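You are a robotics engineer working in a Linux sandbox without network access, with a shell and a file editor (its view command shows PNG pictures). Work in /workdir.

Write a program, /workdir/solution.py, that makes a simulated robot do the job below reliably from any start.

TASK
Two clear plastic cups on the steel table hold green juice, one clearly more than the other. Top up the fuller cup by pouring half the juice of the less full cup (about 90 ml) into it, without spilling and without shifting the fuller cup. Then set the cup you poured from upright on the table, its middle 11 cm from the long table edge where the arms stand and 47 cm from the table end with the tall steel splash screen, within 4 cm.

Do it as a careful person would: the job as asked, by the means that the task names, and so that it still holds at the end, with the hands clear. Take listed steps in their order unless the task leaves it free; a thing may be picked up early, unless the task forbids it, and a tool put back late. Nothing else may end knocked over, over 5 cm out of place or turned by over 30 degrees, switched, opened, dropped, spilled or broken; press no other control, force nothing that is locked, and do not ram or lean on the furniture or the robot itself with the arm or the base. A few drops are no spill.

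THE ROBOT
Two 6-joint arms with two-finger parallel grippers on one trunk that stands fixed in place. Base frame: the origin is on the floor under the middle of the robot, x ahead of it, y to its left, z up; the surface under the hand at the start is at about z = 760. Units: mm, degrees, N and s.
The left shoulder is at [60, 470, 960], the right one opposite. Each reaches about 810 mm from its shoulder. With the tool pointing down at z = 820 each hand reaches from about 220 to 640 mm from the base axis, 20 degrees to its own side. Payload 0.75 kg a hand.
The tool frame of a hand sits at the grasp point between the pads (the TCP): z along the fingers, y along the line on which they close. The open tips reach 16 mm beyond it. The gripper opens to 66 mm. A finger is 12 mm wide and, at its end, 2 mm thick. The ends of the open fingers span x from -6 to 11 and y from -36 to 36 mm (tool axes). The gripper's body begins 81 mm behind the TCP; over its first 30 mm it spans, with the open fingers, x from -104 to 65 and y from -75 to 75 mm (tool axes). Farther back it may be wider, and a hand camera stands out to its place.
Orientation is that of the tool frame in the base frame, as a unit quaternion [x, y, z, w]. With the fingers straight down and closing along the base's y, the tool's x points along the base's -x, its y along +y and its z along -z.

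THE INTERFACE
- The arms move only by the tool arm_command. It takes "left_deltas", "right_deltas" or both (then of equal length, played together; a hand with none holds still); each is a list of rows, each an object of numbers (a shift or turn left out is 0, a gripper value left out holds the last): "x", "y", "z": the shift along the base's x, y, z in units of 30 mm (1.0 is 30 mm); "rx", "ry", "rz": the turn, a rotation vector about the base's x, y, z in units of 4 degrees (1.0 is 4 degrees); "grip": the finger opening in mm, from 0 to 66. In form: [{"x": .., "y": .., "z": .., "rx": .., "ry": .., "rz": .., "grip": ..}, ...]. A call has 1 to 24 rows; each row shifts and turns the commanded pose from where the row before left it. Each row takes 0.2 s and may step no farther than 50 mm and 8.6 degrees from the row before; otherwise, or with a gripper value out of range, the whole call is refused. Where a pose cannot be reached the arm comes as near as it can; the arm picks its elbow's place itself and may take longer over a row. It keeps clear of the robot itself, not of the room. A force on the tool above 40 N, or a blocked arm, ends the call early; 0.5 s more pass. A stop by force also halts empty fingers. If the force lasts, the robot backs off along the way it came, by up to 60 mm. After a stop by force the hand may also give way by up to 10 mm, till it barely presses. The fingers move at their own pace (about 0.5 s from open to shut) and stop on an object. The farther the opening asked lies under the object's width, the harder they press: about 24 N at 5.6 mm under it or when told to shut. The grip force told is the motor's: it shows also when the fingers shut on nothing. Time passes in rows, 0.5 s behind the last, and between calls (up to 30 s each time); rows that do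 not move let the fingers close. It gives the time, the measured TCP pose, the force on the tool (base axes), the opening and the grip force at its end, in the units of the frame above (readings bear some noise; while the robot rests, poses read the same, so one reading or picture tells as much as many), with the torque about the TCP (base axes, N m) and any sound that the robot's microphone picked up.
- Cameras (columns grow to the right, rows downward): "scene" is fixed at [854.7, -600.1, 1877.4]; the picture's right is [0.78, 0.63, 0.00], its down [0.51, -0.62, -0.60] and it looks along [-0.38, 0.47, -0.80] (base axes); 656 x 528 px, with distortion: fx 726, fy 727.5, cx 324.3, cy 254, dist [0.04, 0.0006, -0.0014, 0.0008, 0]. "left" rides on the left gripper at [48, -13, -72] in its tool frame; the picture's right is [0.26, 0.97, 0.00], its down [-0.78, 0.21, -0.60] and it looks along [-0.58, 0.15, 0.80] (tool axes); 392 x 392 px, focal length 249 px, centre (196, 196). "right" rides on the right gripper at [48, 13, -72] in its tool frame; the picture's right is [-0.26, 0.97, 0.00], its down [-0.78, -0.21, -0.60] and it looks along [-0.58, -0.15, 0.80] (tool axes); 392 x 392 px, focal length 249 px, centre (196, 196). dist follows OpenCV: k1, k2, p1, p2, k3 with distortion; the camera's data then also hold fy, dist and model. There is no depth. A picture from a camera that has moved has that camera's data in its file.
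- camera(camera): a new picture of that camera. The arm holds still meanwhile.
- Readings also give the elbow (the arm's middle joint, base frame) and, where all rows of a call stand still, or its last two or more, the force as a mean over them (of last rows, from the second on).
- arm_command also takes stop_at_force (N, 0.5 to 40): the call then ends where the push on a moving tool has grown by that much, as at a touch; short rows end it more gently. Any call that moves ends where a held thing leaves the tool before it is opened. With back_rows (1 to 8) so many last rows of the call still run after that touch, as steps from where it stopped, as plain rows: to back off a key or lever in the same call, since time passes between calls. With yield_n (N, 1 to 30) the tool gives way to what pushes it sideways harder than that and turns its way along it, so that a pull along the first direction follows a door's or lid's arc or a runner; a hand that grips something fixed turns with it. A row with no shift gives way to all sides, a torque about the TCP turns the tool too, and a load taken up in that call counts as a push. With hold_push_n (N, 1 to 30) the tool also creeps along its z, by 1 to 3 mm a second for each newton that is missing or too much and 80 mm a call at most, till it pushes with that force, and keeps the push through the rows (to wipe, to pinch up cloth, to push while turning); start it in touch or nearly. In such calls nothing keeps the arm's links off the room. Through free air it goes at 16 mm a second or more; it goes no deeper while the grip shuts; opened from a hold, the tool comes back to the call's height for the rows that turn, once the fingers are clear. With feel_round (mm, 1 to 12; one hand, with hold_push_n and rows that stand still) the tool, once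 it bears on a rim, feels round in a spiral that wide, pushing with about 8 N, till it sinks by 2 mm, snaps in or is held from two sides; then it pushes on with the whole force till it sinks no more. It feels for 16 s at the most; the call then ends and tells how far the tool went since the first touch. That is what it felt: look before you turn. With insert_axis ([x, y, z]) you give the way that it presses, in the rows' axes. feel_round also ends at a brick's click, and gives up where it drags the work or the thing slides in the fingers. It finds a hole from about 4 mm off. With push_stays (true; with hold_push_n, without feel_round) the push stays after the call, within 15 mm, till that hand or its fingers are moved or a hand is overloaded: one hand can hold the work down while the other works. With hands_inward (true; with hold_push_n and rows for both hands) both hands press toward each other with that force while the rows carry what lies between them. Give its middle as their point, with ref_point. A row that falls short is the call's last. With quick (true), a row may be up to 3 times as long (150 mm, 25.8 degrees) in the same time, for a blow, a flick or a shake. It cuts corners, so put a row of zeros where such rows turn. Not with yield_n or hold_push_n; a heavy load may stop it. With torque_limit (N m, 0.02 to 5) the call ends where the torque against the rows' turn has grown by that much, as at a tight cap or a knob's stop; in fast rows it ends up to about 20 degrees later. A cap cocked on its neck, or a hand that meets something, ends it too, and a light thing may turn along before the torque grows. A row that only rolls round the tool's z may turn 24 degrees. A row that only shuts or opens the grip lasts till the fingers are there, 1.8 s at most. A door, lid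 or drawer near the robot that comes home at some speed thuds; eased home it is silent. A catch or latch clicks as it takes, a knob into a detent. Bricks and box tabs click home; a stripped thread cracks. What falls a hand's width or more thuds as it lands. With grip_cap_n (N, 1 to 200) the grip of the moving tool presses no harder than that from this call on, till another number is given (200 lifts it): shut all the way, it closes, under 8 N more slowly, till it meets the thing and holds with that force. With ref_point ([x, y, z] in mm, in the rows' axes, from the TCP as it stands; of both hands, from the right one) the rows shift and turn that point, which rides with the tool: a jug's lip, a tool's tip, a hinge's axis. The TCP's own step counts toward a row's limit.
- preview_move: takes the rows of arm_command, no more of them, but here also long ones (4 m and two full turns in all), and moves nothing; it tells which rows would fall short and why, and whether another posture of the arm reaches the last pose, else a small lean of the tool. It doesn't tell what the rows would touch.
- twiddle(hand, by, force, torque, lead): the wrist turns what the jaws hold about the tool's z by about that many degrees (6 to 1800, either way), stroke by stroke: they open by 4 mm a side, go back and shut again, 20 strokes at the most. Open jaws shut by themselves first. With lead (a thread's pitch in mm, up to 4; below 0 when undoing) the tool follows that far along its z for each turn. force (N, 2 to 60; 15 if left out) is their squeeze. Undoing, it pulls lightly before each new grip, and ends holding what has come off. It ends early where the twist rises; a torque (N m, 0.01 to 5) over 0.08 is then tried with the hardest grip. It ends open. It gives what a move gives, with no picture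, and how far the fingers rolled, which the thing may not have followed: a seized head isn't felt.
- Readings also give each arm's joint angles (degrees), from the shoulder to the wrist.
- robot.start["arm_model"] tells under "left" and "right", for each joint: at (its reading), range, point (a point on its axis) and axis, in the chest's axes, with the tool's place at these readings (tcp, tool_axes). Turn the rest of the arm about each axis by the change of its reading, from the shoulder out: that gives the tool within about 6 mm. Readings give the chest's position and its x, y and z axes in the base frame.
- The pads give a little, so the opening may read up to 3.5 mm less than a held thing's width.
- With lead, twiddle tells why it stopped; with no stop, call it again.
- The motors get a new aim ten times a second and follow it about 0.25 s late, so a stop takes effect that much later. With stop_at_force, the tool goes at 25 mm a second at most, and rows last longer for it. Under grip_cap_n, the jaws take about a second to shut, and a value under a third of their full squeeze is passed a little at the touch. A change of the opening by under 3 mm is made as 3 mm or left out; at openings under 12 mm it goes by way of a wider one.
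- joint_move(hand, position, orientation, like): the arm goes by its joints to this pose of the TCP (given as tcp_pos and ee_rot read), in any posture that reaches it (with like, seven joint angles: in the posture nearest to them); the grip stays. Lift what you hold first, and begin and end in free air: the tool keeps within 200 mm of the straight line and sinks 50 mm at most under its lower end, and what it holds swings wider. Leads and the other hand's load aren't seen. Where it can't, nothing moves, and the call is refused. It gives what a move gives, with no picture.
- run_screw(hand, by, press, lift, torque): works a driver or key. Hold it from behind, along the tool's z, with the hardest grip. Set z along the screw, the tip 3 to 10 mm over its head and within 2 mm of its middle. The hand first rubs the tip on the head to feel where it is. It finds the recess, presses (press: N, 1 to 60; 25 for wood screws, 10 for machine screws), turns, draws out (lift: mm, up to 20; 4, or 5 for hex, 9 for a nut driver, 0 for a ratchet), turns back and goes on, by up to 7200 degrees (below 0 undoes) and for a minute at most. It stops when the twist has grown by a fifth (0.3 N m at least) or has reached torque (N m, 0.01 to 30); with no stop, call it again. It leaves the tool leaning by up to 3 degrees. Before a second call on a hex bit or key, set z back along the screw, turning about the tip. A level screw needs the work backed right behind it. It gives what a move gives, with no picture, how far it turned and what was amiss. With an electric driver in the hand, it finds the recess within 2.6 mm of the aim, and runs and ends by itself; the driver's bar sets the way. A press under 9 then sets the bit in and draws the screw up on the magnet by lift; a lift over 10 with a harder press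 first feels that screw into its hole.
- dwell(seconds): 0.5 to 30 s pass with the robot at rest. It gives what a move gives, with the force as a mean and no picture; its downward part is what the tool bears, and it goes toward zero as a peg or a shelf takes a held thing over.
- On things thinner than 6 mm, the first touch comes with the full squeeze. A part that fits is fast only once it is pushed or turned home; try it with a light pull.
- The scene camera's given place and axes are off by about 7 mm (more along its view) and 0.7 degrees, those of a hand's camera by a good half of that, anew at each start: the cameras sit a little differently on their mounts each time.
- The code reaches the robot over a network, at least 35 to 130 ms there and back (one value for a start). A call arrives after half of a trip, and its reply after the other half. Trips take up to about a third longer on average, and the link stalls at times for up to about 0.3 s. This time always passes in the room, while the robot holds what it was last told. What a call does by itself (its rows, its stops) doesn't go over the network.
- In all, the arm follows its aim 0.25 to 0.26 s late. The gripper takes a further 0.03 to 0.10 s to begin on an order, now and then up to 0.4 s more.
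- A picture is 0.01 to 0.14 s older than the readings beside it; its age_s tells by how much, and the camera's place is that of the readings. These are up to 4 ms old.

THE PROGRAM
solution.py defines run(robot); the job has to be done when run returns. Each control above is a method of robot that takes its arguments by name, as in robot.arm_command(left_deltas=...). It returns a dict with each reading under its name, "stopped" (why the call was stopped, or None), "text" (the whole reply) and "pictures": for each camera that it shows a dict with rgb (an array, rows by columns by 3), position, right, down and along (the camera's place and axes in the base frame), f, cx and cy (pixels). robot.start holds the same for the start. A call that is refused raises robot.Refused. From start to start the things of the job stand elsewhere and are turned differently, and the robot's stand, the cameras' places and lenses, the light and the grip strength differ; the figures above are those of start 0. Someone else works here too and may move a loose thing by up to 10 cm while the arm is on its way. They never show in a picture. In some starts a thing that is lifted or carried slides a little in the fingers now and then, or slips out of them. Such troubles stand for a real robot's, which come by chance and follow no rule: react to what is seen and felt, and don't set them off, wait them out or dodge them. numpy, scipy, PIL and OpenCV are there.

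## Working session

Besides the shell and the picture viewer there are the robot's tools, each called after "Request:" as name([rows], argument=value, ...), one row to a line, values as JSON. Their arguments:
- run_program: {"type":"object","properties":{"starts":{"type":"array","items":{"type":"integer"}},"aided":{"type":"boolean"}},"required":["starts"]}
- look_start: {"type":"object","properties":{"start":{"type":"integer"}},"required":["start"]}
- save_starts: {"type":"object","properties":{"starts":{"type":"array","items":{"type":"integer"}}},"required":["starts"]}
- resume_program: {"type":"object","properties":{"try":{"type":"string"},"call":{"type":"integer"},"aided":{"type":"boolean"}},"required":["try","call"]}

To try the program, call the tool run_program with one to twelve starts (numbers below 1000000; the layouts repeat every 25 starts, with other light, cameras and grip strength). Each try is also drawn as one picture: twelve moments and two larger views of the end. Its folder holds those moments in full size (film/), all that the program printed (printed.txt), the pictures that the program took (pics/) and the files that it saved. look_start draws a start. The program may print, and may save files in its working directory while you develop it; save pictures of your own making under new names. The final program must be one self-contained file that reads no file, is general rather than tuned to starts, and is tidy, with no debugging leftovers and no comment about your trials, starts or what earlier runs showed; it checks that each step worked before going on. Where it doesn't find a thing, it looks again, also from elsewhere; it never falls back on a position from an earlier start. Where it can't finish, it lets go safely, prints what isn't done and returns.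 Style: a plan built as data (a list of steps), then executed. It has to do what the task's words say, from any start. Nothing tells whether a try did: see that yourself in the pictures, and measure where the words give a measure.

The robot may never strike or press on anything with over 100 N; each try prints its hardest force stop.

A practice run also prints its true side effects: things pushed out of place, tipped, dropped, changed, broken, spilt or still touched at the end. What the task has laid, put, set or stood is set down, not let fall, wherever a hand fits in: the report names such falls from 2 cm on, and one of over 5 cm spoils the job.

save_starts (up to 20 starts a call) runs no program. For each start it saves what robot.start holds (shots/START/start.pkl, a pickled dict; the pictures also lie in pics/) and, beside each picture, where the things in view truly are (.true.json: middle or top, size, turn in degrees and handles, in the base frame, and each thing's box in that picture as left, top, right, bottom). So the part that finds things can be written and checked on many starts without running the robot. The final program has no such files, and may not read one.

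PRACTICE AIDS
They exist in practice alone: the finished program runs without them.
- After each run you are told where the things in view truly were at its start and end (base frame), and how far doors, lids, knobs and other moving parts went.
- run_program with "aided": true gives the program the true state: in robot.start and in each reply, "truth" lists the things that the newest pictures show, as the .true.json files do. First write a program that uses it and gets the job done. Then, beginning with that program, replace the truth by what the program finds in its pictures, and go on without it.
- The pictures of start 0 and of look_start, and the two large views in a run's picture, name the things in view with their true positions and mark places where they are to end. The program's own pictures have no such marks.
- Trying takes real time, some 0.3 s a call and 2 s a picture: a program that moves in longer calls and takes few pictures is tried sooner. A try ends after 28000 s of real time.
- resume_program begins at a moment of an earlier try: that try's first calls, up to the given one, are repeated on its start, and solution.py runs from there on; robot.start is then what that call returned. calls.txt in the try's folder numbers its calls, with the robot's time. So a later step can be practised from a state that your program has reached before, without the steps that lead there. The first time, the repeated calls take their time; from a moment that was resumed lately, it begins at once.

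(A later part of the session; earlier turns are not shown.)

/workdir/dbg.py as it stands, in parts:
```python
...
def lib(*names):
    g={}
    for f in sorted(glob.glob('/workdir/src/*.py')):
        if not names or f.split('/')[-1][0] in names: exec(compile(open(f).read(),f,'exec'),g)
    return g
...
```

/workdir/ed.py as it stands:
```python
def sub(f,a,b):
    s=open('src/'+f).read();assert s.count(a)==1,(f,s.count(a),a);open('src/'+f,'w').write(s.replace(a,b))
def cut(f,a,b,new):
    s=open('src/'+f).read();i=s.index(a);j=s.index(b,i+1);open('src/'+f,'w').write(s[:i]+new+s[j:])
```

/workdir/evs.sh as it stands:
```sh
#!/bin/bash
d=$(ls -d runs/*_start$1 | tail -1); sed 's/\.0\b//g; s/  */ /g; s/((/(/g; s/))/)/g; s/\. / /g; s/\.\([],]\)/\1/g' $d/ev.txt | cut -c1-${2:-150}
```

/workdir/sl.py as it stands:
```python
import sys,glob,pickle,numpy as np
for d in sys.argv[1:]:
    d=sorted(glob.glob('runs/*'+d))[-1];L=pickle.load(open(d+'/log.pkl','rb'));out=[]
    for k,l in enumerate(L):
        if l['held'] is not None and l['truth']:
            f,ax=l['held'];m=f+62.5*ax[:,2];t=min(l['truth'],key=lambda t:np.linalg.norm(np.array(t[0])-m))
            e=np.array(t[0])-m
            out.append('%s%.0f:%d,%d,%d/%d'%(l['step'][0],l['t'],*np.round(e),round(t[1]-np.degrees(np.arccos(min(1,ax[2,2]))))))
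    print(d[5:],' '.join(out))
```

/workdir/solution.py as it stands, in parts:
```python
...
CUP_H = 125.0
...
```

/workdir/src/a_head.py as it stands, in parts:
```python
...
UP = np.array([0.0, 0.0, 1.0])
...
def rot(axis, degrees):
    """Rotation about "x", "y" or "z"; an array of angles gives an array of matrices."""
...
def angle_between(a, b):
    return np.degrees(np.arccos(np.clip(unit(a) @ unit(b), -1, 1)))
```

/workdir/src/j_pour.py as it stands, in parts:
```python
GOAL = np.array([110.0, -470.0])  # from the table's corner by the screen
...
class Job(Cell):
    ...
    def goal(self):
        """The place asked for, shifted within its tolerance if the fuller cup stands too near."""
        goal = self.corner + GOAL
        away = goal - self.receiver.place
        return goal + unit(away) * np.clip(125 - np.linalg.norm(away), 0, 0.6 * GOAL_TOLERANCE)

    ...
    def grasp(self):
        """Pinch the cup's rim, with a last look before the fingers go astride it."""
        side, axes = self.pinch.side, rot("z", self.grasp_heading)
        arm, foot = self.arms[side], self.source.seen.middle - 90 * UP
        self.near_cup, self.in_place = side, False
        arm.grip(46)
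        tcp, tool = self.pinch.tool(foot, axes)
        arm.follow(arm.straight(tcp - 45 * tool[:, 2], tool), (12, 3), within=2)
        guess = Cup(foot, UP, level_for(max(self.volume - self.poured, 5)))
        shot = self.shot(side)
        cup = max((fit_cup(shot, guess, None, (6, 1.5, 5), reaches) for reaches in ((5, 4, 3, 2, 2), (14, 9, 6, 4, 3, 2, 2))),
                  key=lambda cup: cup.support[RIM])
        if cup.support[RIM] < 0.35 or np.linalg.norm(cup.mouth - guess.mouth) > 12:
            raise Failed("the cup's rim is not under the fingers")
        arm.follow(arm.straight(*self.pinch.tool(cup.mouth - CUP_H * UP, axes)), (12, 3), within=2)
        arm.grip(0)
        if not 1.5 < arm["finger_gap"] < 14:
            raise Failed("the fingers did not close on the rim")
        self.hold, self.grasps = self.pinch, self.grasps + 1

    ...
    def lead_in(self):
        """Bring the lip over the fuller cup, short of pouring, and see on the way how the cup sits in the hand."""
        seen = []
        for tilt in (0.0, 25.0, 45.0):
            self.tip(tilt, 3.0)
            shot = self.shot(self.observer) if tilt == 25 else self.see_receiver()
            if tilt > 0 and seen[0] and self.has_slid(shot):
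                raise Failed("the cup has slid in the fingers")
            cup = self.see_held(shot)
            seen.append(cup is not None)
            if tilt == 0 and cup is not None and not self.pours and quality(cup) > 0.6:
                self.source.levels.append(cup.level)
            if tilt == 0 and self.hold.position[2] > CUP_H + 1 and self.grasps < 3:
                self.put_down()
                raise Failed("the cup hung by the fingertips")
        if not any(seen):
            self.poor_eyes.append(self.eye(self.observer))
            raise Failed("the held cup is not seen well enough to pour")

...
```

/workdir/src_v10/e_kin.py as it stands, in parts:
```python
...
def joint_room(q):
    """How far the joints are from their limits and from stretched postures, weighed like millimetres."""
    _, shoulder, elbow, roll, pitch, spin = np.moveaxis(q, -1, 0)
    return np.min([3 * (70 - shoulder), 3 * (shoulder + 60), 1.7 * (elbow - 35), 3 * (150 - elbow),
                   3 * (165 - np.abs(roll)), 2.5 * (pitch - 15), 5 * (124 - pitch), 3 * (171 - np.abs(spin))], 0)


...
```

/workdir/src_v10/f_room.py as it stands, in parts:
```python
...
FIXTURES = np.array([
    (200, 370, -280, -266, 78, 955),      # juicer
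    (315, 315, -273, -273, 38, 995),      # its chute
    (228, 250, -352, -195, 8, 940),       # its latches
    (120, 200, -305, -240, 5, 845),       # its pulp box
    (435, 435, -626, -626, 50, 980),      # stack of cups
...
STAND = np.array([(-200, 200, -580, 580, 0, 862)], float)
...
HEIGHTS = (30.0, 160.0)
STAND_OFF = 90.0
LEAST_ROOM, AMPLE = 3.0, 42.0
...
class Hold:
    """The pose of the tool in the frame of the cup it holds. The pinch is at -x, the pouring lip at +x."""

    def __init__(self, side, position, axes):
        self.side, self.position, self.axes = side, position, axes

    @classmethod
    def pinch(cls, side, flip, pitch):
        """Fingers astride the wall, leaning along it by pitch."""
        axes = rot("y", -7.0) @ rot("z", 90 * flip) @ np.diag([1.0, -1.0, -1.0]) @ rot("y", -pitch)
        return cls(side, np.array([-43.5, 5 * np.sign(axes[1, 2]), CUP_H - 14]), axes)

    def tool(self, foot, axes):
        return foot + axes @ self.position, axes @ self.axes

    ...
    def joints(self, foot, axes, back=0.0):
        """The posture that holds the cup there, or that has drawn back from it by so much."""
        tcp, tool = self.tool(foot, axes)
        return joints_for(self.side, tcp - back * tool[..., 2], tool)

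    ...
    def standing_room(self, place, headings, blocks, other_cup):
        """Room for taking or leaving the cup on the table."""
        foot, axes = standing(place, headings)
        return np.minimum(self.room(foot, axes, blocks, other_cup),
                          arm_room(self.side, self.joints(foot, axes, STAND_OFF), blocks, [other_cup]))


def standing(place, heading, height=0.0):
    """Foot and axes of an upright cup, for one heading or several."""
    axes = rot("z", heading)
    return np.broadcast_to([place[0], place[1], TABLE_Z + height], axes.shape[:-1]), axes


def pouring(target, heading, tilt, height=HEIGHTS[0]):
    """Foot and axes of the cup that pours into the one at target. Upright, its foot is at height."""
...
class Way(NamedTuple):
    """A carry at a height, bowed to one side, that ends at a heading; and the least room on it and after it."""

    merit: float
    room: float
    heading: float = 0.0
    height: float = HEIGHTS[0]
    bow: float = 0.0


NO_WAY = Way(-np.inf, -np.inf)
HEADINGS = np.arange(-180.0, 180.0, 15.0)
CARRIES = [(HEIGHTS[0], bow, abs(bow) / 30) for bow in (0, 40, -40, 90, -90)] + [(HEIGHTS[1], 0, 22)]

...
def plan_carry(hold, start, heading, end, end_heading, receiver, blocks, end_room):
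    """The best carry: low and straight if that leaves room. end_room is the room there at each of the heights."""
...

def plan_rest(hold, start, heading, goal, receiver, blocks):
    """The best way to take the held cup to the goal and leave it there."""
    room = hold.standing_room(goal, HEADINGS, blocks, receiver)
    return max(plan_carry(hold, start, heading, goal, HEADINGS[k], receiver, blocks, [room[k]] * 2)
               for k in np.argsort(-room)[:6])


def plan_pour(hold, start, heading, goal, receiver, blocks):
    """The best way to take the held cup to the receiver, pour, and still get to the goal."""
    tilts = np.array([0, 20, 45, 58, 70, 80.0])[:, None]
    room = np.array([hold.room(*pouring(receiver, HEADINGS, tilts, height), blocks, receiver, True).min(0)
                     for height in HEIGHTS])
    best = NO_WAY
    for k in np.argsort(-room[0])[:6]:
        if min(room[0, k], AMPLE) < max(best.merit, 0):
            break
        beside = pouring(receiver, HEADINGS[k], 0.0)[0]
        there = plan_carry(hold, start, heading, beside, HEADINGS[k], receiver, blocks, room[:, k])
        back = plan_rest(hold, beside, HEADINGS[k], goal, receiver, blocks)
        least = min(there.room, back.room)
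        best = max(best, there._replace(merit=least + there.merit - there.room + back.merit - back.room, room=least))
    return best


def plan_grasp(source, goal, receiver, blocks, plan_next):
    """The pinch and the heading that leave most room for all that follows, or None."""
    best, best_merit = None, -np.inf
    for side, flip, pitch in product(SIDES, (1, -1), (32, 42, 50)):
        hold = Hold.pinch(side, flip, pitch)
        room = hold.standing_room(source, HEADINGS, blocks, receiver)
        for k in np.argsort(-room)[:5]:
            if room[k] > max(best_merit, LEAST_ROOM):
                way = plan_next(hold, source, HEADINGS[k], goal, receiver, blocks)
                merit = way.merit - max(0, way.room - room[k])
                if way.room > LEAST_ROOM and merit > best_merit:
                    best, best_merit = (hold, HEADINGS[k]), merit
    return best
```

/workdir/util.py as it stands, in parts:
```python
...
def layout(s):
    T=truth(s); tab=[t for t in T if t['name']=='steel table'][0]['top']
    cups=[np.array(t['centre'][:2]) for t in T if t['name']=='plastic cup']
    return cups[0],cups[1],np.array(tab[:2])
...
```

View /workdir/pics/m.png

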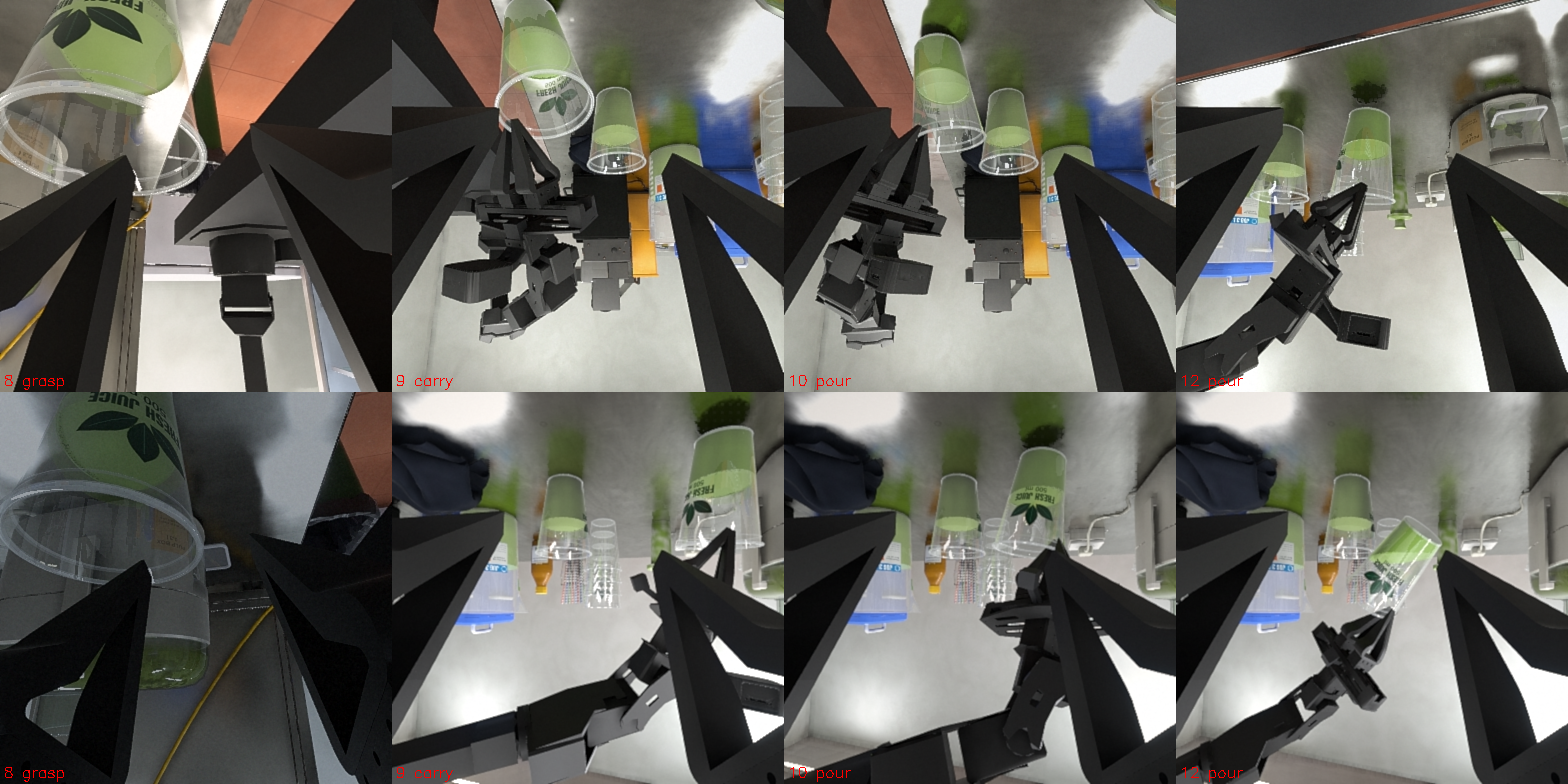

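```bash
cd /workdir && cp -r src src_v11 && cat > e5.py <<'E'
from ed import *
sub('f_room.py','np.array([-43.5, 5 * np.sign(axes[1, 2]), CUP_H - 14])','np.array([-41.5, 5 * np.sign(axes[1, 2]), CUP_H + BITE * axes[2, 2]])')
sub('f_room.py','STAND_OFF = 90.0','BITE = 30.0  # how far the grasp point goes past the rim\nSTAND_OFF = BITE + 73')
sub('j_pour.py','tcp - 45 * tool[:, 2]','tcp - (BITE + 28) * tool[:, 2]')
sub('j_pour.py','arm["finger_gap"] < 14','arm["finger_gap"] < 17')
sub('j_pour.py','self.hold.position[2] > CUP_H + 1','self.hold.position[2] > CUP_H - 3')
E
python3 e5.py && cat src/*.py dev_tail.py > solution.py && cat t5.py && time python3 t5.py | cut -c1-150
```

```text
from dbg import *
import time
G=lib();globals().update(G)
for s in range(25):
    A,B,T=layout(s);C=T+[-310,540];bl=np.vstack([STAND,FIXTURES+np.r_[np.repeat(C,2),0,0]]);t=time.time()
    h,y=plan_grasp(A,C+GOAL,B,bl,plan_pour);w=plan_pour(h,A,y,C+GOAL,B,bl);r=plan_rest(h,pouring(B,w.heading,0.)[0],w.heading,C+GOAL,B,bl)
    print(*map(lambda x:np.array(x) if isinstance(x,tuple) else x,(s,h.side,'p%.0f'%angle_between(h.axes[:,2],-UP),y,'room %.0f'%min(w.room,h.standing_room(A,np.array([y]),bl,B)[0]),w[2:],r[2:],'%.1fs'%(time.time()-t))),end=' | ' if s%2==0 else '\n')
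0 right p33 -60.0 room 38 [-60.  30.   0.] [-45.  30.   0.] 0.9s | 1 right p33 -30.0 room 42 [-60.  30.   0.] [-45.  30.   0.] 0.6s
2 right p33 -30.0 room 34 [-45.  30.   0.] [-30.  30.   0.] 1.6s | 3 right p33 -60.0 room 42 [-60.  30.   0.] [-45.  30.   0.] 1.0s
4 right p33 60.0 room 40 [-60.  30.   0.] [-30.  30.   0.] 1.0s | 5 right p33 60.0 room 36 [-45.  30.  90.] [-30.  30.   0.] 1.5s
6 left p42 75.0 room 35 [ 30.  30. -40.] [60. 30. 40.] 2.1s | 7 right p33 -15.0 room 17 [-45.  30.   0.] [-30.  30.   0.] 1.3s
8 right p33 -60.0 room 42 [-60.  30.   0.] [-30.  30.   0.] 1.0s | 9 right p33 15.0 room 39 [-45.  30.   0.] [ 0. 30.  0.] 2.4s
10 right p33 -45.0 room 35 [-60.  30.   0.] [-30.  30.   0.] 1.0s | 11 right p33 -30.0 room 34 [-45.  30.   0.] [ 0. 30.  0.] 1.1s
12 right p33 45.0 room 40 [-60.  30.   0.] [-30.  30.   0.] 0.7s | 13 right p33 30.0 room 31 [-45.  30.  40.] [-45.  30.   0.] 2.1s
14 left p33 -45.0 room 37 [-135.   30.    0.] [-15.  30.   0.] 3.4s | 15 right p33 0.0 room 38 [-60.  30.   0.] [-30.  30.   0.] 1.3s
16 right p42 -60.0 room 19 [-60.  30.   0.] [-45.  30.   0.] 1.0s | 17 left p33 75.0 room 27 [ 30.  30. -90.] [75. 30. 40.] 1.1s
18 right p42 -60.0 room 19 [-60.  30.   0.] [-45.  30.   0.] 1.1s | 19 left p50 75.0 room 19 [ 30.  30. -40.] [60. 30.  0.] 0.8s
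20 right p33 30.0 room 37 [-45.  30.  40.] [ 0. 30.  0.] 1.6s | 21 right p42 -75.0 room 35 [-60.  30.   0.] [-60.  30.   0.] 1.3s
22 right p42 -45.0 room 20 [-45.  30.   0.] [-30.  30.   0.] 1.0s | 23 right p33 -30.0 room 21 [-30.  30.   0.] [ 0. 30.  0.] 1.1s
24 left p42 -30.0 room 20 [-135.   30.    0.] [-15.  30.  40.] 0.6s | 
real	0m33.739s
user	0m31.366s
sys	0m2.521s
```

Request:
run_program(starts=[409,413,415,420,319,214], aided=true)

```text
start 409: the program ran to its end; ended at 175 s after 81 calls; force stops 0; side effects: none; picture: runs/012_start409/film.png
truly, at the start (base frame, mm): plastic cup middle [328.0, 99.0, 823.0], turned -1.0 degrees; plastic cup middle [404.0, -51.0, 823.0], turned -178.0 degrees; steel table top [560.0, 50.0, 760.0], turned -90.0 degrees; juicer lid middle [512.0, 317.0, 947.0], turned -90.0 degrees; right juicer latch middle [489.0, 233.0, 890.0], turned to 0.0 degrees (shut 0.0, open 28.0); left juicer latch middle [489.0, 401.0, 890.0], turned to 0.0 degrees (shut 0.0, open 28.0); juicer strainer middle [540.0, 311.0, 889.0], turned -90.0 degrees; pulp box middle [407.0, 317.0, 805.0], turned -90.0 degrees; juicer middle [534.0, 317.0, 835.0], turned -90.0 degrees; yellow power lead middle [445.0, 580.0, 1003.0]; plastic cup middle [541.0, 454.0, 823.0], turned 110.0 degrees; wiping cloth middle [382.0, -248.0, 777.0], its own corners [[401.0, -313.0, 761.0], [460.0, -240.0, 763.0], [374.0, -152.0, 761.0], [334.0, -270.0, 761.0]], 23% lying open; juicer speed dial middle [633.0, 373.0, 830.0], turned to 0.0 degrees (shut 0.0, open 90.0); plastic cup middle [693.0, 317.0, 823.0], turned 90.0 degrees; plastic cup middle [685.0, -36.0, 914.0], turned 75.0 degrees; plastic cup middle [685.0, -36.0, 884.0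], turned 75.0 degrees
truly, at the end (base frame, mm): plastic cup middle [364.0, 132.0, 823.0], turned 3.0 degrees; plastic cup middle [404.0, -51.0, 823.0], turned -178.0 degrees; steel table top [560.0, 50.0, 760.0], turned -90.0 degrees; juicer lid middle [512.0, 317.0, 947.0], turned -90.0 degrees; right juicer latch middle [489.0, 233.0, 890.0], turned to 0.0 degrees (shut 0.0, open 28.0); wiping cloth middle [382.0, -248.0, 777.0], its own corners [[401.0, -313.0, 761.0], [460.0, -240.0, 763.0], [374.0, -152.0, 761.0], [334.0, -270.0, 761.0]], 23% lying open; pulp lump middle [408.0, 300.0, 795.0], turned 160.0 degrees; pulp lump middle [405.0, 321.0, 792.0], turned 99.0 degrees; pulp box middle [407.0, 317.0, 805.0], turned -90.0 degrees; pulp lump middle [409.0, 300.0, 779.0], turned -39.0 degrees; left juicer latch middle [489.0, 401.0, 890.0], turned to 0.0 degrees (shut 0.0, open 28.0); film roll middle [406.0, -562.0, 1152.0], turned to -0.0 degrees (shut 0.0, open 360.0); pulp lump middle [408.0, 329.0, 780.0], turned -89.0 degrees; pulp lump middle [437.0, 329.0, 797.0], turned -149.0 degrees; pulp lump middle [438.0, 299.0, 789.0], turned -108.0 degrees; juicer strainer middle [540.0, 311.0, 889.0], turned -90.0 degrees
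truly, parts that move: right juicer latch turns from 0 (shut) to 28 (open) degrees: 0 at the start, 0 to 0 on the way, 0 at the end; left juicer latch turns from 0 (shut) to 28 (open) degrees: 0 at the start, 0 to 0 on the way, 0 at the end; juicer speed dial turns from 0 (shut) to 90 (open) degrees: 0 at the start, 0 to 0 on the way, 0 at the end; film roll turns from 0 (shut) to 360 (open) degrees: -0 at the start, -0 to -0 on the way, -0 at the end
poured 87 ml of 170 ml
the cup stands 9 mm from its place

start 413: the program ran to its end; ended at 157 s after 70 calls; force stops 0; side effects: none; picture: runs/012_start413/film.png
truly, at the start (base frame, mm): plastic cup middle [310.0, 74.0, 823.0], turned 10.0 degrees; plastic cup middle [393.0, -92.0, 823.0], turned 83.0 degrees; steel table top [560.0, 0.0, 760.0], turned -90.0 degrees; juicer lid middle [512.0, 267.0, 947.0], turned -90.0 degrees; right juicer latch middle [489.0, 183.0, 890.0], turned to 0.0 degrees (shut 0.0, open 28.0); left juicer latch middle [489.0, 351.0, 890.0], turned to 0.0 degrees (shut 0.0, open 28.0); juicer strainer middle [540.0, 261.0, 889.0], turned -90.0 degrees; pulp box middle [407.0, 267.0, 805.0], turned -90.0 degrees; wiping cloth middle [382.0, -298.0, 777.0], its own corners [[401.0, -363.0, 761.0], [460.0, -290.0, 763.0], [374.0, -202.0, 761.0], [334.0, -320.0, 761.0]], 23% lying open; juicer middle [534.0, 267.0, 835.0], turned -90.0 degrees; yellow power lead middle [445.0, 530.0, 1003.0]; plastic cup middle [685.0, -86.0, 914.0], turned 75.0 degrees
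truly, at the end (base frame, mm): plastic cup middle [371.0, 68.0, 823.0], turned -49.0 degrees; plastic cup middle [393.0, -92.0, 823.0], turned 83.0 degrees; steel table top [560.0, 0.0, 760.0], turned -90.0 degrees; juicer lid middle [512.0, 267.0, 947.0], turned -90.0 degrees; right juicer latch middle [489.0, 183.0, 890.0], turned to 0.0 degrees (shut 0.0, open 28.0); pulp lump middle [408.0, 250.0, 795.0], turned 160.0 degrees; left juicer latch middle [489.0, 351.0, 890.0], turned to 0.0 degrees (shut 0.0, open 28.0); pulp lump middle [405.0, 271.0, 792.0], turned 99.0 degrees; pulp box middle [407.0, 267.0, 805.0], turned -90.0 degrees; pulp lump middle [409.0, 250.0, 779.0], turned -39.0 degrees; pulp lump middle [408.0, 279.0, 780.0], turned -89.0 degrees; wiping cloth middle [382.0, -298.0, 777.0], its own corners [[401.0, -363.0, 761.0], [460.0, -290.0, 763.0], [374.0, -202.0, 761.0], [334.0, -320.0, 761.0]], 23% lying open; pulp lump middle [437.0, 279.0, 797.0], turned -149.0 degrees; pulp lump middle [438.0, 249.0, 789.0], turned -108.0 degrees; yellow power lead middle [445.0, 530.0, 1003.0]; juicer strainer middle [540.0, 261.0, 889.0], turned -90.0 degrees
truly, parts that move: right juicer latch turns from 0 (shut) to 28 (open) degrees: 0 at the start, 0 to 0 on the way, 0 at the end; left juicer latch turns from 0 (shut) to 28 (open) degrees: 0 at the start, 0 to 0 on the way, 0 at the end; juicer speed dial turns from 0 (shut) to 90 (open) degrees: 0 at the start, 0 to 0 on the way, 0 at the end; film roll turns from 0 (shut) to 360 (open) degrees: -0 at the start, -0 to -0 on the way, -0 at the end
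poured 82 ml of 170 ml
the cup stands 4 mm from its place

start 415: the program ran to its end; ended at 170 s after 80 calls; force stops 0; side effects: none; picture: runs/012_start415/film.png
truly, at the start (base frame, mm): plastic cup middle [407.0, 100.0, 823.0], turned -45.0 degrees; plastic cup middle [471.0, -108.0, 823.0], turned 162.0 degrees; steel table top [560.0, 0.0, 760.0], turned -90.0 degrees; right juicer latch middle [489.0, 183.0, 890.0], turned to 0.0 degrees (shut 0.0, open 28.0); juicer lid middle [512.0, 267.0, 947.0], turned -90.0 degrees; pulp lump middle [408.0, 250.0, 795.0], turned 160.0 degrees; pulp box middle [407.0, 267.0, 805.0], turned -90.0 degrees; pulp lump middle [405.0, 271.0, 792.0], turned 99.0 degrees; juicer strainer middle [540.0, 261.0, 889.0], turned -90.0 degrees; wiping cloth middle [382.0, -298.0, 777.0], its own corners [[401.0, -363.0, 761.0], [460.0, -290.0, 763.0], [374.0, -202.0, 761.0], [334.0, -320.0, 761.0]], 23% lying open; left juicer latch middle [489.0, 351.0, 890.0], turned to 0.0 degrees (shut 0.0, open 28.0); juicer middle [534.0, 267.0, 835.0], turned -90.0 degrees; plastic cup middle [685.0, -86.0, 914.0], turned 75.0 degrees
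truly, at the end (base frame, mm): plastic cup middle [363.0, 73.0, 823.0], turned -61.0 degrees; plastic cup middle [471.0, -108.0, 823.0], turned 162.0 degrees; steel table top [560.0, 0.0, 760.0], turned -90.0 degrees; juicer lid middle [512.0, 267.0, 947.0], turned -90.0 degrees; right juicer latch middle [489.0, 183.0, 890.0], turned to 0.0 degrees (shut 0.0, open 28.0); pulp lump middle [408.0, 250.0, 795.0], turned 160.0 degrees; pulp lump middle [405.0, 271.0, 792.0], turned 99.0 degrees; left juicer latch middle [489.0, 351.0, 890.0], turned to 0.0 degrees (shut 0.0, open 28.0); pulp box middle [407.0, 267.0, 805.0], turned -90.0 degrees; wiping cloth middle [382.0, -298.0, 777.0], its own corners [[401.0, -363.0, 761.0], [460.0, -290.0, 763.0], [374.0, -202.0, 761.0], [334.0, -320.0, 761.0]], 23% lying open; pulp lump middle [409.0, 250.0, 779.0], turned -39.0 degrees; pulp lump middle [408.0, 279.0, 780.0], turned -89.0 degrees; pulp lump middle [437.0, 279.0, 797.0], turned -149.0 degrees; pulp lump middle [438.0, 249.0, 789.0], turned -108.0 degrees; yellow power lead middle [445.0, 530.0, 1003.0]; juicer strainer middle [540.0, 261.0, 889.0], turned -90.0 degrees
truly, parts that move: right juicer latch turns from 0 (shut) to 28 (open) degrees: 0 at the start, 0 to 0 on the way, 0 at the end; left juicer latch turns from 0 (shut) to 28 (open) degrees: 0 at the start, 0 to 0 on the way, 0 at the end; juicer speed dial turns from 0 (shut) to 90 (open) degrees: 0 at the start, 0 to 0 on the way, 0 at the end; film roll turns from 0 (shut) to 360 (open) degrees: -0 at the start, -0 to -0 on the way, -0 at the end; tool drawer slides from 0 (shut) to 340 (open) mm: 0 at the start, 0 to 0 on the way, 0 at the end
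poured 91 ml of 171 ml
the cup stands 2 mm from its place

start 420: the program ran to its end; ended at 191 s after 88 calls; force stops 3, the hardest at 40 N; side effects: none; picture: runs/012_start420/film.png
truly, at the start (base frame, mm): plastic cup middle [316.0, 108.0, 823.0], turned 24.0 degrees; plastic cup middle [403.0, -52.0, 823.0], turned 14.0 degrees; steel table top [560.0, 50.0, 760.0], turned -90.0 degrees; right juicer latch middle [489.0, 233.0, 890.0], turned to 0.0 degrees (shut 0.0, open 28.0); juicer lid middle [512.0, 317.0, 947.0], turned -90.0 degrees; juicer strainer middle [540.0, 311.0, 889.0], turned -90.0 degrees; left juicer latch middle [489.0, 401.0, 890.0], turned to 0.0 degrees (shut 0.0, open 28.0); pulp box middle [406.0, 317.0, 805.0], turned -90.0 degrees; wiping cloth middle [382.0, -248.0, 777.0], its own corners [[401.0, -313.0, 761.0], [460.0, -240.0, 763.0], [374.0, -152.0, 761.0], [334.0, -270.0, 761.0]], 23% lying open; juicer middle [534.0, 317.0, 835.0], turned -90.0 degrees; yellow power lead middle [445.0, 580.0, 1003.0]
truly, at the end (base frame, mm): plastic cup middle [368.0, 115.0, 823.0], turned 4.0 degrees; plastic cup middle [403.0, -52.0, 823.0], turned 14.0 degrees; steel table top [560.0, 50.0, 760.0], turned -90.0 degrees; right juicer latch middle [489.0, 233.0, 890.0], turned to 0.0 degrees (shut 0.0, open 28.0); juicer lid middle [512.0, 317.0, 947.0], turned -90.0 degrees; pulp lump middle [408.0, 301.0, 795.0], turned 160.0 degrees; wiping cloth middle [382.0, -248.0, 777.0], its own corners [[401.0, -313.0, 761.0], [460.0, -240.0, 763.0], [374.0, -152.0, 761.0], [334.0, -270.0, 761.0]], 23% lying open; pulp lump middle [405.0, 321.0, 792.0], turned 99.0 degrees; pulp box middle [406.0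, 317.0, 805.0], turned -90.0 degrees; pulp lump middle [409.0, 300.0, 779.0], turned -39.0 degrees; left juicer latch middle [489.0, 401.0, 890.0], turned to 0.0 degrees (shut 0.0, open 28.0); film roll middle [406.0, -562.0, 1152.0], turned to -0.0 degrees (shut 0.0, open 360.0); pulp lump middle [408.0, 329.0, 780.0], turned -89.0 degrees; pulp lump middle [438.0, 299.0, 789.0], turned -108.0 degrees; pulp lump middle [437.0, 329.0, 797.0], turned -149.0 degrees; juicer strainer middle [540.0, 311.0, 889.0], turned -90.0 degrees
truly, parts that move: right juicer latch turns from 0 (shut) to 28 (open) degrees: 0 at the start, 0 to 0 on the way, 0 at the end; left juicer latch turns from 0 (shut) to 28 (open) degrees: 0 at the start, 0 to 0 on the way, 0 at the end; juicer speed dial turns from 0 (shut) to 90 (open) degrees: 0 at the start, 0 to 0 on the way, 0 at the end; film roll turns from 0 (shut) to 360 (open) degrees: -0 at the start, -0 to -0 on the way, -0 at the end; tool drawer slides from 0 (shut) to 340 (open) mm: 0 at the start, 0 to 0 on the way, 0 at the end
set down: the right arm was stopped: stopped in row 2 (right hand): the force on the tool passed its limit at 40 N (the readings are from after the stop); the commanded pose is now the measured one
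bring: the right arm was stopped: stopped in row 1 (right hand): the force on the tool passed its limit at 40 N (the readings are from after the stop); the commanded pose is now the measured one
set down: the right arm was stopped: stopped in row 3 (right hand): the force on the tool passed its limit at 40 N (the readings are from after the stop); the commanded pose is now the measured one
poured 87 ml of 169 ml
the cup stands 9 mm from its place

start 319: the program ran to its end; ended at 146 s after 64 calls; force stops 7, the hardest at 40 N; side effects: cup tipped; cup is still touched; picture: runs/012_start319/film.png
truly, at the start (base frame, mm): plastic cup middle [480.0, 100.0, 823.0], turned 163.0 degrees; plastic cup middle [469.0, -99.0, 823.0], turned -70.0 degrees; steel table top [560.0, 0.0, 760.0], turned -90.0 degrees; juicer lid middle [512.0, 267.0, 947.0], turned -90.0 degrees; right juicer latch middle [489.0, 183.0, 890.0], turned to 0.0 degrees (shut 0.0, open 28.0); juicer strainer middle [540.0, 261.0, 889.0], turned -90.0 degrees; pulp lump middle [408.0, 250.0, 795.0], turned 160.0 degrees; left juicer latch middle [489.0, 351.0, 890.0], turned to 0.0 degrees (shut 0.0, open 28.0); pulp box middle [407.0, 267.0, 805.0], turned -90.0 degrees; juicer middle [534.0, 267.0, 835.0], turned -90.0 degrees; wiping cloth middle [382.0, -298.0, 777.0], its own corners [[401.0, -363.0, 761.0], [460.0, -290.0, 763.0], [374.0, -202.0, 761.0], [334.0, -320.0, 761.0]], 23% lying open; yellow power lead middle [445.0, 530.0, 1003.0]; plastic cup middle [541.0, 404.0, 823.0], turned 110.0 degrees; juicer speed dial middle [633.0, 323.0, 830.0], turned to 0.0 degrees (shut 0.0, open 90.0)
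truly, at the end (base frame, mm): plastic cup middle [390.0, -155.0, 898.0], turned 130.0 degrees; plastic cup middle [473.0, -98.0, 823.0], turned -68.0 degrees; steel table top [560.0, 0.0, 760.0], turned -90.0 degrees; wiping cloth middle [382.0, -298.0, 777.0], its own corners [[401.0, -363.0, 761.0], [460.0, -290.0, 763.0], [374.0, -202.0, 761.0], [334.0, -320.0, 761.0]], 23% lying open; measuring jug middle [584.0, -363.0, 875.0], turned 69.0 degrees; plastic cup middle [685.0, -86.0, 914.0], turned 75.0 degrees; plastic cup middle [685.0, -86.0, 884.0], turned 75.0 degrees; plastic cup middle [685.0, -86.0, 853.0], turned 75.0 degrees; cup sealer middle [402.0, -608.0, 970.0], turned -90.0 degrees; plastic cup middle [685.0, -86.0, 823.0], turned 75.0 degrees; right juicer latch middle [489.0, 183.0, 890.0], turned to 0.0 degrees (shut 0.0, open 28.0); film roll middle [406.0, -612.0, 1152.0], turned to -0.0 degrees (shut 0.0, open 360.0); juicer pusher middle [720.0, 55.0, 833.0], turned -90.0 degrees; paper straw middle [790.0, -185.0, 868.0], turned 145.0 degrees; paper straw middle [797.0, -179.0, 868.0], turned 134.0 degrees; juicer lid middle [512.0, 267.0, 947.0], turned -90.0 degrees
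truly, parts that move: right juicer latch turns from 0 (shut) to 28 (open) degrees: 0 at the start, 0 to 0 on the way, 0 at the end; left juicer latch turns from 0 (shut) to 28 (open) degrees: 0 at the start, 0 to 0 on the way, 0 at the end; juicer speed dial turns from 0 (shut) to 90 (open) degrees: 0 at the start, 0 to 0 on the way, 0 at the end; film roll turns from 0 (shut) to 360 (open) degrees: -0 at the start, -0 to -0 on the way, -0 at the end
pour: the left arm was stopped: stopped in row 4 (left hand): the force on the tool passed its limit at 40 N (the readings are from after the stop); the commanded pose is now the measured one
carry: the left arm was stopped: stopped in row 10 (left hand): the force on the tool passed its limit at 40 N (the readings are from after the stop); the commanded pose is now the measured one
carry: the left arm was stopped: stopped in row 18 (left hand): the force on the tool passed its limit at 40 N (the readings are from after the stop); the commanded pose is now the measured one
carry: the left arm was stopped: stopped in row 7 (left hand): the force on the tool passed its limit at 40 N (the readings are from after the stop); the commanded pose is now the measured one
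carry: the left arm was stopped: stopped in row 11 (left hand): the force on the tool passed its limit at 40 N (the readings are from after the stop); the commanded pose is now the measured one
carry: the left arm was stopped: stopped in row 1 (left hand): the force on the tool passed its limit at 40 N (the readings are from after the stop); the commanded pose is now the measured one
winding up: the left arm was stopped: stopped in row 5 (left hand): the force on the tool passed its limit at 40 N (the readings are from after the stop); the commanded pose is now the measured one
not done: carry, pour, check the pour, bring, set down, check the place, clear the hands
poured 3 ml of 174 ml

start 214: the program ran to its end; ended at 164 s after 71 calls; force stops 0; side effects: none; picture: runs/012_start214/film.png
truly, at the start (base frame, mm): plastic cup middle [382.0, 136.0, 823.0], turned 129.0 degrees; plastic cup middle [448.0, -22.0, 823.0], turned 131.0 degrees; steel table top [610.0, 100.0, 760.0], turned -90.0 degrees; right juicer latch middle [539.0, 283.0, 890.0], turned to 0.0 degrees (shut 0.0, open 28.0); juicer lid middle [562.0, 367.0, 947.0], turned -90.0 degrees; wiping cloth middle [432.0, -198.0, 777.0], its own corners [[451.0, -263.0, 761.0], [510.0, -190.0, 763.0], [424.0, -102.0, 761.0], [384.0, -220.0, 761.0]], 23% lying open; pulp lump middle [458.0, 350.0, 795.0], turned 160.0 degrees; pulp box middle [457.0, 367.0, 805.0], turned -90.0 degrees; pulp lump middle [455.0, 371.0, 792.0], turned 99.0 degrees; juicer strainer middle [590.0, 361.0, 889.0], turned -90.0 degrees; left juicer latch middle [539.0, 451.0, 890.0], turned to 0.0 degrees (shut 0.0, open 28.0)
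truly, at the end (base frame, mm): plastic cup middle [414.0, 174.0, 823.0], turned 115.0 degrees; plastic cup middle [448.0, -22.0, 823.0], turned 131.0 degrees; steel table top [610.0, 100.0, 760.0], turned -90.0 degrees; right juicer latch middle [539.0, 283.0, 890.0], turned to 0.0 degrees (shut 0.0, open 28.0); sealer plate middle [441.0, -512.0, 944.0], slid to -0.0 (shut 0.0, open 26.0); wiping cloth middle [432.0, -198.0, 777.0], its own corners [[451.0, -263.0, 761.0], [510.0, -190.0, 763.0], [424.0, -102.0, 761.0], [384.0, -220.0, 761.0]], 23% lying open; cup sealer middle [452.0, -508.0, 970.0], turned -90.0 degrees; juicer lid middle [562.0, 367.0, 947.0], turned -90.0 degrees; pulp box middle [457.0, 367.0, 805.0], turned -90.0 degrees; left juicer latch middle [539.0, 451.0, 890.0], turned to 0.0 degrees (shut 0.0, open 28.0); sealer drawer middle [416.0, -512.0, 822.0], slid to 0.0 (shut 0.0, open 125.0); juicer strainer middle [590.0, 361.0, 889.0], turned -90.0 degrees
truly, parts that move: right juicer latch turns from 0 (shut) to 28 (open) degrees: 0 at the start, 0 to 0 on the way, 0 at the end; left juicer latch turns from 0 (shut) to 28 (open) degrees: 0 at the start, 0 to 0 on the way, 0 at the end; juicer speed dial turns from 0 (shut) to 90 (open) degrees: 0 at the start, 0 to 0 on the way, 0 at the end; tool drawer slides from 0 (shut) to 340 (open) mm: 0 at the start, 0 to 0 on the way, 0 at the end; sealer plate slides from 0 (shut) to 26 (open) mm: -0 at the start, -0 to -0 on the way, -0 at the end; sealer drawer slides from 0 (shut) to 125 (open) mm: 0 at the start, 0 to 0 on the way, 0 at the end
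poured 86 ml of 171 ml
the cup stands 3 mm from its place
```

```bash
cd /workdir && python3 sl.py 409 413 415 420 319 214;  ./evs.sh 319 | cut -c1-165 | sed -n '19,90p' | grep -v 'scan\|FAILED'; echo; ./evs.sh 420 | cut -c1-125 | sed -n '/STEP bring/,$p' | grep -v 'scan\|FAILED'
```

```text
012_start409 c78:-3,1,-1/4 p84:0,3,-2/3 p89:0,5,0/1 p92:1,5,3/1 p100:2,7,2/0 p104:2,7,3/0 p108:2,7,2/0 p111:6,10,1/0 p115:6,10,2/0 p119:7,10,2/0 p122:6,10,2/0 p125:5,10,2/0 p128:6,10,2/0 c137:6,7,-3/3 s152:-5,5,1/1 s154:-2,5,0/1
012_start413 c68:-7,0,-18/5 p75:-2,3,-19/5 p79:-3,-2,-1/1 p83:-5,-2,-2/1 p91:-1,-2,1/0 p95:-2,-1,1/1 p98:-1,-1,1/0 p102:-2,-1,1/0 p105:-1,-1,2/0 p109:-2,-1,1/0 p112:-2,-1,1/1 p114:-2,-2,1/1 c124:0,-2,2/0 s136:-2,0,1/0 s138:2,-2,0/1
012_start415 c69:-7,1,-1/0 p75:-2,6,-2/3 p81:-5,1,-2/0 p85:-6,0,-2/-2 p94:-9,-1,0/-2 p98:-9,0,0/-1 p102:-9,0,0/-1 p106:-9,-1,0/-1 p109:-9,0,-1/-1 p113:-9,0,-1/-1 p116:-8,0,0/-1 p119:-9,0,1/-2 p121:-8,0,0/-1 p124:-8,0,0/-1 p126:-8,0,-1/-2 p129:-9,0,0/-1 c139:-1,2,3/5 s146:-1,-2,3/2 s148:-4,-3,1/1
012_start420 c70:6,-8,0/1 p77:13,0,-3/10 p81:3,-2,3/2 p85:3,-2,5/1 p92:4,-1,5/0 p96:4,-1,4/0 p99:4,0,5/0 p103:4,-1,5/0 p106:4,-1,4/0 p110:4,-1,5/0 p113:4,-1,5/0 p116:5,-1,5/0 p119:4,0,6/0 c128:7,-4,-2/0 s142:5,-7,0/3 s146:7,-3,-1/1 b155:7,-2,0/0 s160:6,-1,0/0 s166:5,-2,0/1 s168:6,-1,2/0
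012_start319 c78:1,-11,-9/8 p87:-1,-13,-14/9 p94:1,-3,-2/3 p99:3,-2,0/2 p108:2,-1,2/0 p114:2,-1,1/-1
012_start214 c73:-1,8,-18/5 p81:3,3,-19/5 p86:3,8,2/2 p89:1,5,1/0 p96:0,5,1/0 p100:0,4,1/1 p105:-1,4,1/1 p109:0,4,1/1 p112:-1,3,1/1 p116:2,1,1/0 p120:2,0,1/1 p123:2,1,1/1 c133:2,0,0/3 s142:0,2,-1/0 s144:-3,1,0/0
STEP reach t43
 shot 7 left t57 [([480, 100, 823], 0), ([469, -99, 823], 0)]
 ok cpu1.8 ('left', (75), 'pitch 50')
STEP grasp t57
 shot 8 left t62 [([480, 100, 823], 0), ([469, -99, 823], 0)]
 near [-0.4 0.2 -0.4] [76.4 22 0 12.3 92.7]
 near [-0.4 0.2 -0.4] [79.2 22 0 12.3 92.7]
 ok cpu0.2 10.8
STEP lift t69
 ok cpu0 
STEP carry t72
 shot 9 right t78 [([481, 88, 845], 8), ([469, -99, 823], 0)]
 ok cpu1.4 Way(merit=(15.4612023379986), room=(19.03989441214903), heading=(30), height=30, bow=-40)
STEP pour t84
 shot 10 right t87 [([352, -175, 840], 10), ([469, -99, 823], 0)]
 held [ 353 -161.8 853.6] tilt 0.6 ([ -5.5, -2.8, -13.2]), 'a15 d11.3 L53.3 q0.67') gap 6.2 poured 0
 shot 11 right t94 [([369, -158, 893], 28), ([469, -99, 823], 0)]
 held [ 367.9 -155 894.9] tilt 24.7 ([-0.1, 1 , -3.9]), 'a4 d3.6 L51.5 q0.64') gap 6.2 poured 0
 held [ 367.9 -155 894.9] tilt 24.7 ([-0.1, 1 , -3.9]), 'a4 d3.6 L51.5 q0.64') gap 6.2 poured 0
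 shot 12 right t99 [([388, -146, 918], 47), ([469, -99, 823], 0)]
 held [ 384.9 -143.6 918 ] tilt 45.4 ([ 3 , 2.7, -2.4]), 'a2 d3.1 L48.3 q0.73') gap 6.2 poured 0
 held [ 384.9 -143.6 918 ] tilt 45.4 ([ 3 , 2.7, -2.4]), 'a2 d3.1 L48.3 q0.73') gap 6.2 poured 0
 shot 13 right t108 [([387, -145, 929], 59), ([469, -99, 823], 0)]
 held [ 385.4 -144.1 926.8] tilt 58.8 ([1.9, 2.7, 1.2]), 'a2 d0.7 L40.4 q0.72') gap 6.2 poured 1
 shot 14 right t114 [([387, -145, 925], 61), ([469, -99, 823], 0)]
 held [ 385.1 -143.9 924 ] tilt 61.5 ([2.3, 2.5, 0.2]), 'a1 d0.8 L38.7 q0.69') gap 6 poured 3
TEXT 116.5 stopped in row 4 (left hand): the force on the tool passed its limit at 40 N (the readings are from after the stop); the commanded pose is 
TEXT 118.9 stopped in row 10 (left hand): the force on the tool passed its limit at 40 N (the readings are from after the stop); the commanded pose is
TEXT 123.1 stopped in row 18 (left hand): the force on the tool passed its limit at 40 N (the readings are from after the stop); the commanded pose is
TEXT 131.8 stopped in row 7 (left hand): the force on the tool passed its limit at 40 N (the readings are from after the stop); the commanded pose is 
TEXT 134.6 stopped in row 11 (left hand): the force on the tool passed its limit at 40 N (the readings are from after the stop); the commanded pose is
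TEXT 140.8 stopped in row 1 (left hand): the force on the tool passed its limit at 40 N (the readings are from after the stop); the commanded pose is 
TEXT 146.3 stopped in row 5 (left hand): the force on the tool passed its limit at 40 N (the readings are from after the stop); the commanded pose is 
fmax 40

STEP bring t128
 ok cpu0.1 Way(merit=(13.835151185650306), room=(15.6464116919184), heading=(15), height=30, bow=0)
STEP set down t134
 shot 23 left t142 [([367, 118, 853], 4), ([403, -52, 823], 0)]
 held [362.2 125.1 853 ] tilt 0.7 ([-1.7, -7.9, 0.1]), 'a8 d3.4 L28.2 q0.74') gap 3.5 poured 87
 low 20 [360 126.3 779.2] [-15.4, -32.6, -3.8]
 shot 24 left t146 [([367, 124, 841], 1), ([403, -52, 823], 0)]
 held [360 126.6 841.7] tilt 0.3 ([ 0.6, -0.4, -0.8]), 'a1 d0.7 L28.7 q0.77') gap 3.5 poured 87
TEXT 147.7 stopped in row 2 (right hand): the force on the tool passed its limit at 40 N (the readings are from after the sto
STEP bring t148
TEXT 151.6 stopped in row 1 (right hand): the force on the tool passed its limit at 40 N (the readings are from after the sto
STEP bring t152
 shot 25 left t155 [([366, 125, 859], 0), ([403, -52, 823], 0)]
 ok cpu1.4 Way(merit=(-79.09985206675529), room=(-10.771247792339695), heading=(15), height=30, bow=0)
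STEP set down t157
 shot 26 left t160 [([367, 124, 851], 1), ([403, -52, 823], 0)]
 held [360.9 125 851 ] tilt 0.5 ([0.1, 0.4, 0 ]), 'a0 d0.4 L28.5 q0.72') gap 3.5 poured 87
TEXT 162.4 stopped in row 3 (right hand): the force on the tool passed its limit at 40 N (the readings are from after the sto
STEP bring t162
 ok cpu0.7 Way(merit=(-66.21349158226855), room=(-7.550437479122416), heading=(15), height=30, bow=0)
STEP set down t166
 shot 27 left t166 [([366, 112, 849], 1), ([403, -52, 823], 0)]
 held [360.6 113.9 849.3] tilt 0.3 ([-0.8, -0.4, -0.5]), 'a1 d0.1 L28.7 q0.72') gap 3.5 poured 87
 low 20 [361 113.8 780 ] [6.2, 13.3, -4.7]
 shot 28 left t168 [([367, 112, 844], 0), ([403, -52, 823], 0)]
 held [361 113.5 842.5] tilt 0.3 ([-0.4, 0.3, 1.5]), 'a1 d0.4 L28.3 q0.75') gap 3.5 poured 87
 low 13 [359.4 109.9 766.2] [-15.2, -31.3, -3.4]
 low 9 [361.6 113.8 767.4] [0, -2.2, 2.4]
 low 6 [362.3 114.5 765.1] [5, 9.5, 3.2]
 low 3 [360.8 114.7 762.9] [5, 9, 4.9]
 low 0 [360.2 115.5 760.6] [10.6, 24.1, 10.7]
 low -3 [360 115.1 760.5] [-2.4, -1.6, 4.6]
 low -6 [359.9 115.7 760.6] [-9, -16.2, 5.4]
 low -9 [362.2 117.5 760.3] [-7.6, -15.1, 11.5]
 ok cpu1.2 
STEP check the place t181
 shot 29 left t187 [([368, 115, 823], 0), ([403, -52, 823], 0)]
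 ok cpu0.5 
STEP clear the hands t187
 ok cpu0 
fmax 39
```

```bash
cd /workdir && cat > e5.py <<'E'
from ed import *
f='f_room.py'
sub('e_kin.py','1.7 * (elbow - 35)','2.0 * (elbow - 47)')
sub(f,'''frame of the cup it holds. The pinch is at -x, the pouring lip at +x."""''','''frame of the cup it holds. The pouring lip is at +x."""''')
sub(f,'''    def tool(self, foot, axes):''','''    def with_lip(self, lip):
        """The same hold with the lip so many degrees from opposite the pinch, and how far that turns the cup's frame."""
        turn = np.degrees(np.arctan2(-self.position[1], -self.position[0])) + lip
        return Hold(self.side, rot("z", -turn) @ self.position, rot("z", -turn) @ self.axes), turn

    def tool(self, foot, axes):''')
sub(f,'''    bow: float = 0.0
''','''    bow: float = 0.0
    lip: float = 0.0
''')
cut(f,'def plan_pour(','def plan_grasp(','''def plan_pour(hold, start, heading, goal, receiver, blocks, to_beat=-np.inf):
    """The best way to take the held cup to the receiver, pour, and still get to the goal."""
    tilts = np.array([0, 20, 45, 58, 70, 80.0])[:, None]
    best = NO_WAY
    for lip in LIPS:
        (turned_hold, turn), cost = hold.with_lip(lip), abs(lip) / 8
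        room = np.array([turned_hold.room(*pouring(receiver, HEADINGS, tilts, height), blocks, receiver, True).min(0)
                         for height in HEIGHTS])
        for k in np.argsort(-room[0])[:6]:
            if min(room[0, k], AMPLE) - cost < max(best.merit, to_beat, -15):
                break
            beside = pouring(receiver, HEADINGS[k], 0.0)[0]
            there = plan_carry(turned_hold, start, heading + turn, beside, HEADINGS[k], receiver, blocks, room[:, k])
            back = plan_rest(turned_hold, beside, HEADINGS[k], goal, receiver, blocks)
            least = min(there.room, back.room)
            merit = least + there.merit - there.room + back.merit - back.room - cost
            best = max(best, there._replace(merit=merit, room=least, lip=lip))
    return best


''')
sub(f,'CARRIES = ','LIPS = (0.0, 20.0, -20.0, 40.0, -40.0)\nCARRIES = ')
sub(f,'def plan_rest(hold, start, heading, goal, receiver, blocks):','def plan_rest(hold, start, heading, goal, receiver, blocks, to_beat=None):')
sub(f,'way = plan_next(hold, source, HEADINGS[k], goal, receiver, blocks)','way = plan_next(hold, source, HEADINGS[k], goal, receiver, blocks, best_merit)')
E
python3 e5.py && cat > t5.py <<'E'
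from dbg import *
import time
from multiprocessing import Pool
G=lib();globals().update(G)
def one(s):
    A,B,T=layout(s);C=T+[-310,540];bl=np.vstack([STAND,FIXTURES+np.r_[np.repeat(C,2),0,0]]);t=time.time()
    p=plan_grasp(A,C+GOAL,B,bl,plan_pour);t=time.time()-t
    if p is None: return f'{s} none {A} {B} {C+GOAL}'
    h,y=p;w=plan_pour(h,A,y,C+GOAL,B,bl);h2,_=h.with_lip(w.lip);r=plan_rest(h2,pouring(B,w.heading,0.)[0],w.heading,C+GOAL,B,bl)
    el=[h.joints(*standing(A,y))[2],h2.joints(*pouring(B,w.heading,np.array([0,20,45,60,75.]),w.height))[:,2].min(),h2.joints(*standing(C+GOAL,r.heading,30))[2]]
    return ' '.join(map(str,(s,h.side,'p%.0f'%angle_between(h.axes[:,2],-UP),y,'room %.0f'%min(w.room,h.standing_room(A,np.array([y]),bl,B)[0]),np.array(w[2:],int),np.array(r[2:5],int),'elbow',np.array(el,int),'%.1fs'%t)))
print('\n'.join(Pool(2).map(one,range(25))))
E
time python3 t5.py
```

```text
0 right p33 -45.0 room 42 [-60  30   0  20] [-30  30   0] elbow [75 68 71] 4.6s
1 right p33 -15.0 room 38 [-60  30   0   0] [-45  30   0] elbow [68 85 73] 4.1s
2 right p33 0.0 room 42 [-45  30   0  20] [-15  30   0] elbow [72 91 69] 5.4s
3 right p33 -75.0 room 42 [-60  30   0  20] [-30  30   0] elbow [71 76 71] 4.6s
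4 right p33 45.0 room 36 [-60  30   0   0] [-30  30   0] elbow [73 68 72] 3.7s
5 right p33 60.0 room 38 [-60  30  40  20] [-15  30   0] elbow [79 70 69] 5.6s
6 left p50 75.0 room 28 [ 30  30 -40 -20] [45 30 40] elbow [117  70 119] 2.6s
7 right p42 -15.0 room 25 [-45  30 -40  20] [-30  30   0] elbow [60 95 72] 4.0s
8 right p33 -45.0 room 37 [-60  30   0   0] [-15  30   0] elbow [74 65 67] 5.1s
9 right p33 -30.0 room 26 [-45  30   0   0] [ 0 30  0] elbow [64 79 59] 4.8s
10 right p42 -45.0 room 41 [-30  30   0  40] [-15  30   0] elbow [72 72 68] 6.1s
11 right p42 -45.0 room 30 [-60  30   0  20] [  0  30 -40] elbow [68 61 66] 4.2s
12 right p33 45.0 room 38 [-60  30   0   0] [-30  30   0] elbow [73 76 72] 4.8s
13 right p33 30.0 room 31 [-45  30  40  20] [-15  30   0] elbow [81 81 69] 4.7s
14 left p33 -75.0 room 28 [-135   30    0    0] [-45  30   0] elbow [115  62 101] 3.2s
15 right p42 -30.0 room 31 [-45  30   0  20] [-30  30   0] elbow [64 86 72] 5.4s
16 right p42 -60.0 room 42 [-45  30   0  40] [-15  30   0] elbow [71 75 68] 4.3s
17 left p33 75.0 room 27 [ 30  30 -90   0] [75 30 40] elbow [ 83  67 106] 1.0s
18 right p42 -60.0 room 41 [-30  30   0  40] [-15  30   0] elbow [69 69 68] 3.7s
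19 left p50 75.0 room 14 [ 30  30 -40   0] [75 30  0] elbow [ 90  54 101] 1.3s
20 right p33 45.0 room 26 [-45  30   0   0] [ 0 30  0] elbow [62 80 59] 2.9s
21 right p42 -60.0 room 26 [-60  30   0   0] [-60  30   0] elbow [91 71 67] 3.2s
22 right p42 -30.0 room 29 [-45  30   0  20] [-15  30   0] elbow [63 73 63] 3.1s
23 right p42 -60.0 room 26 [-45  30   0  20] [ 0 30  0] elbow [66 83 60] 4.2s
24 left p42 -60.0 room 20 [-150   30    0  -20] [-105   30    0] elbow [ 89  59 117] 3.7s
real	0m53.753s
user	1m34.710s
sys	0m9.473s
```

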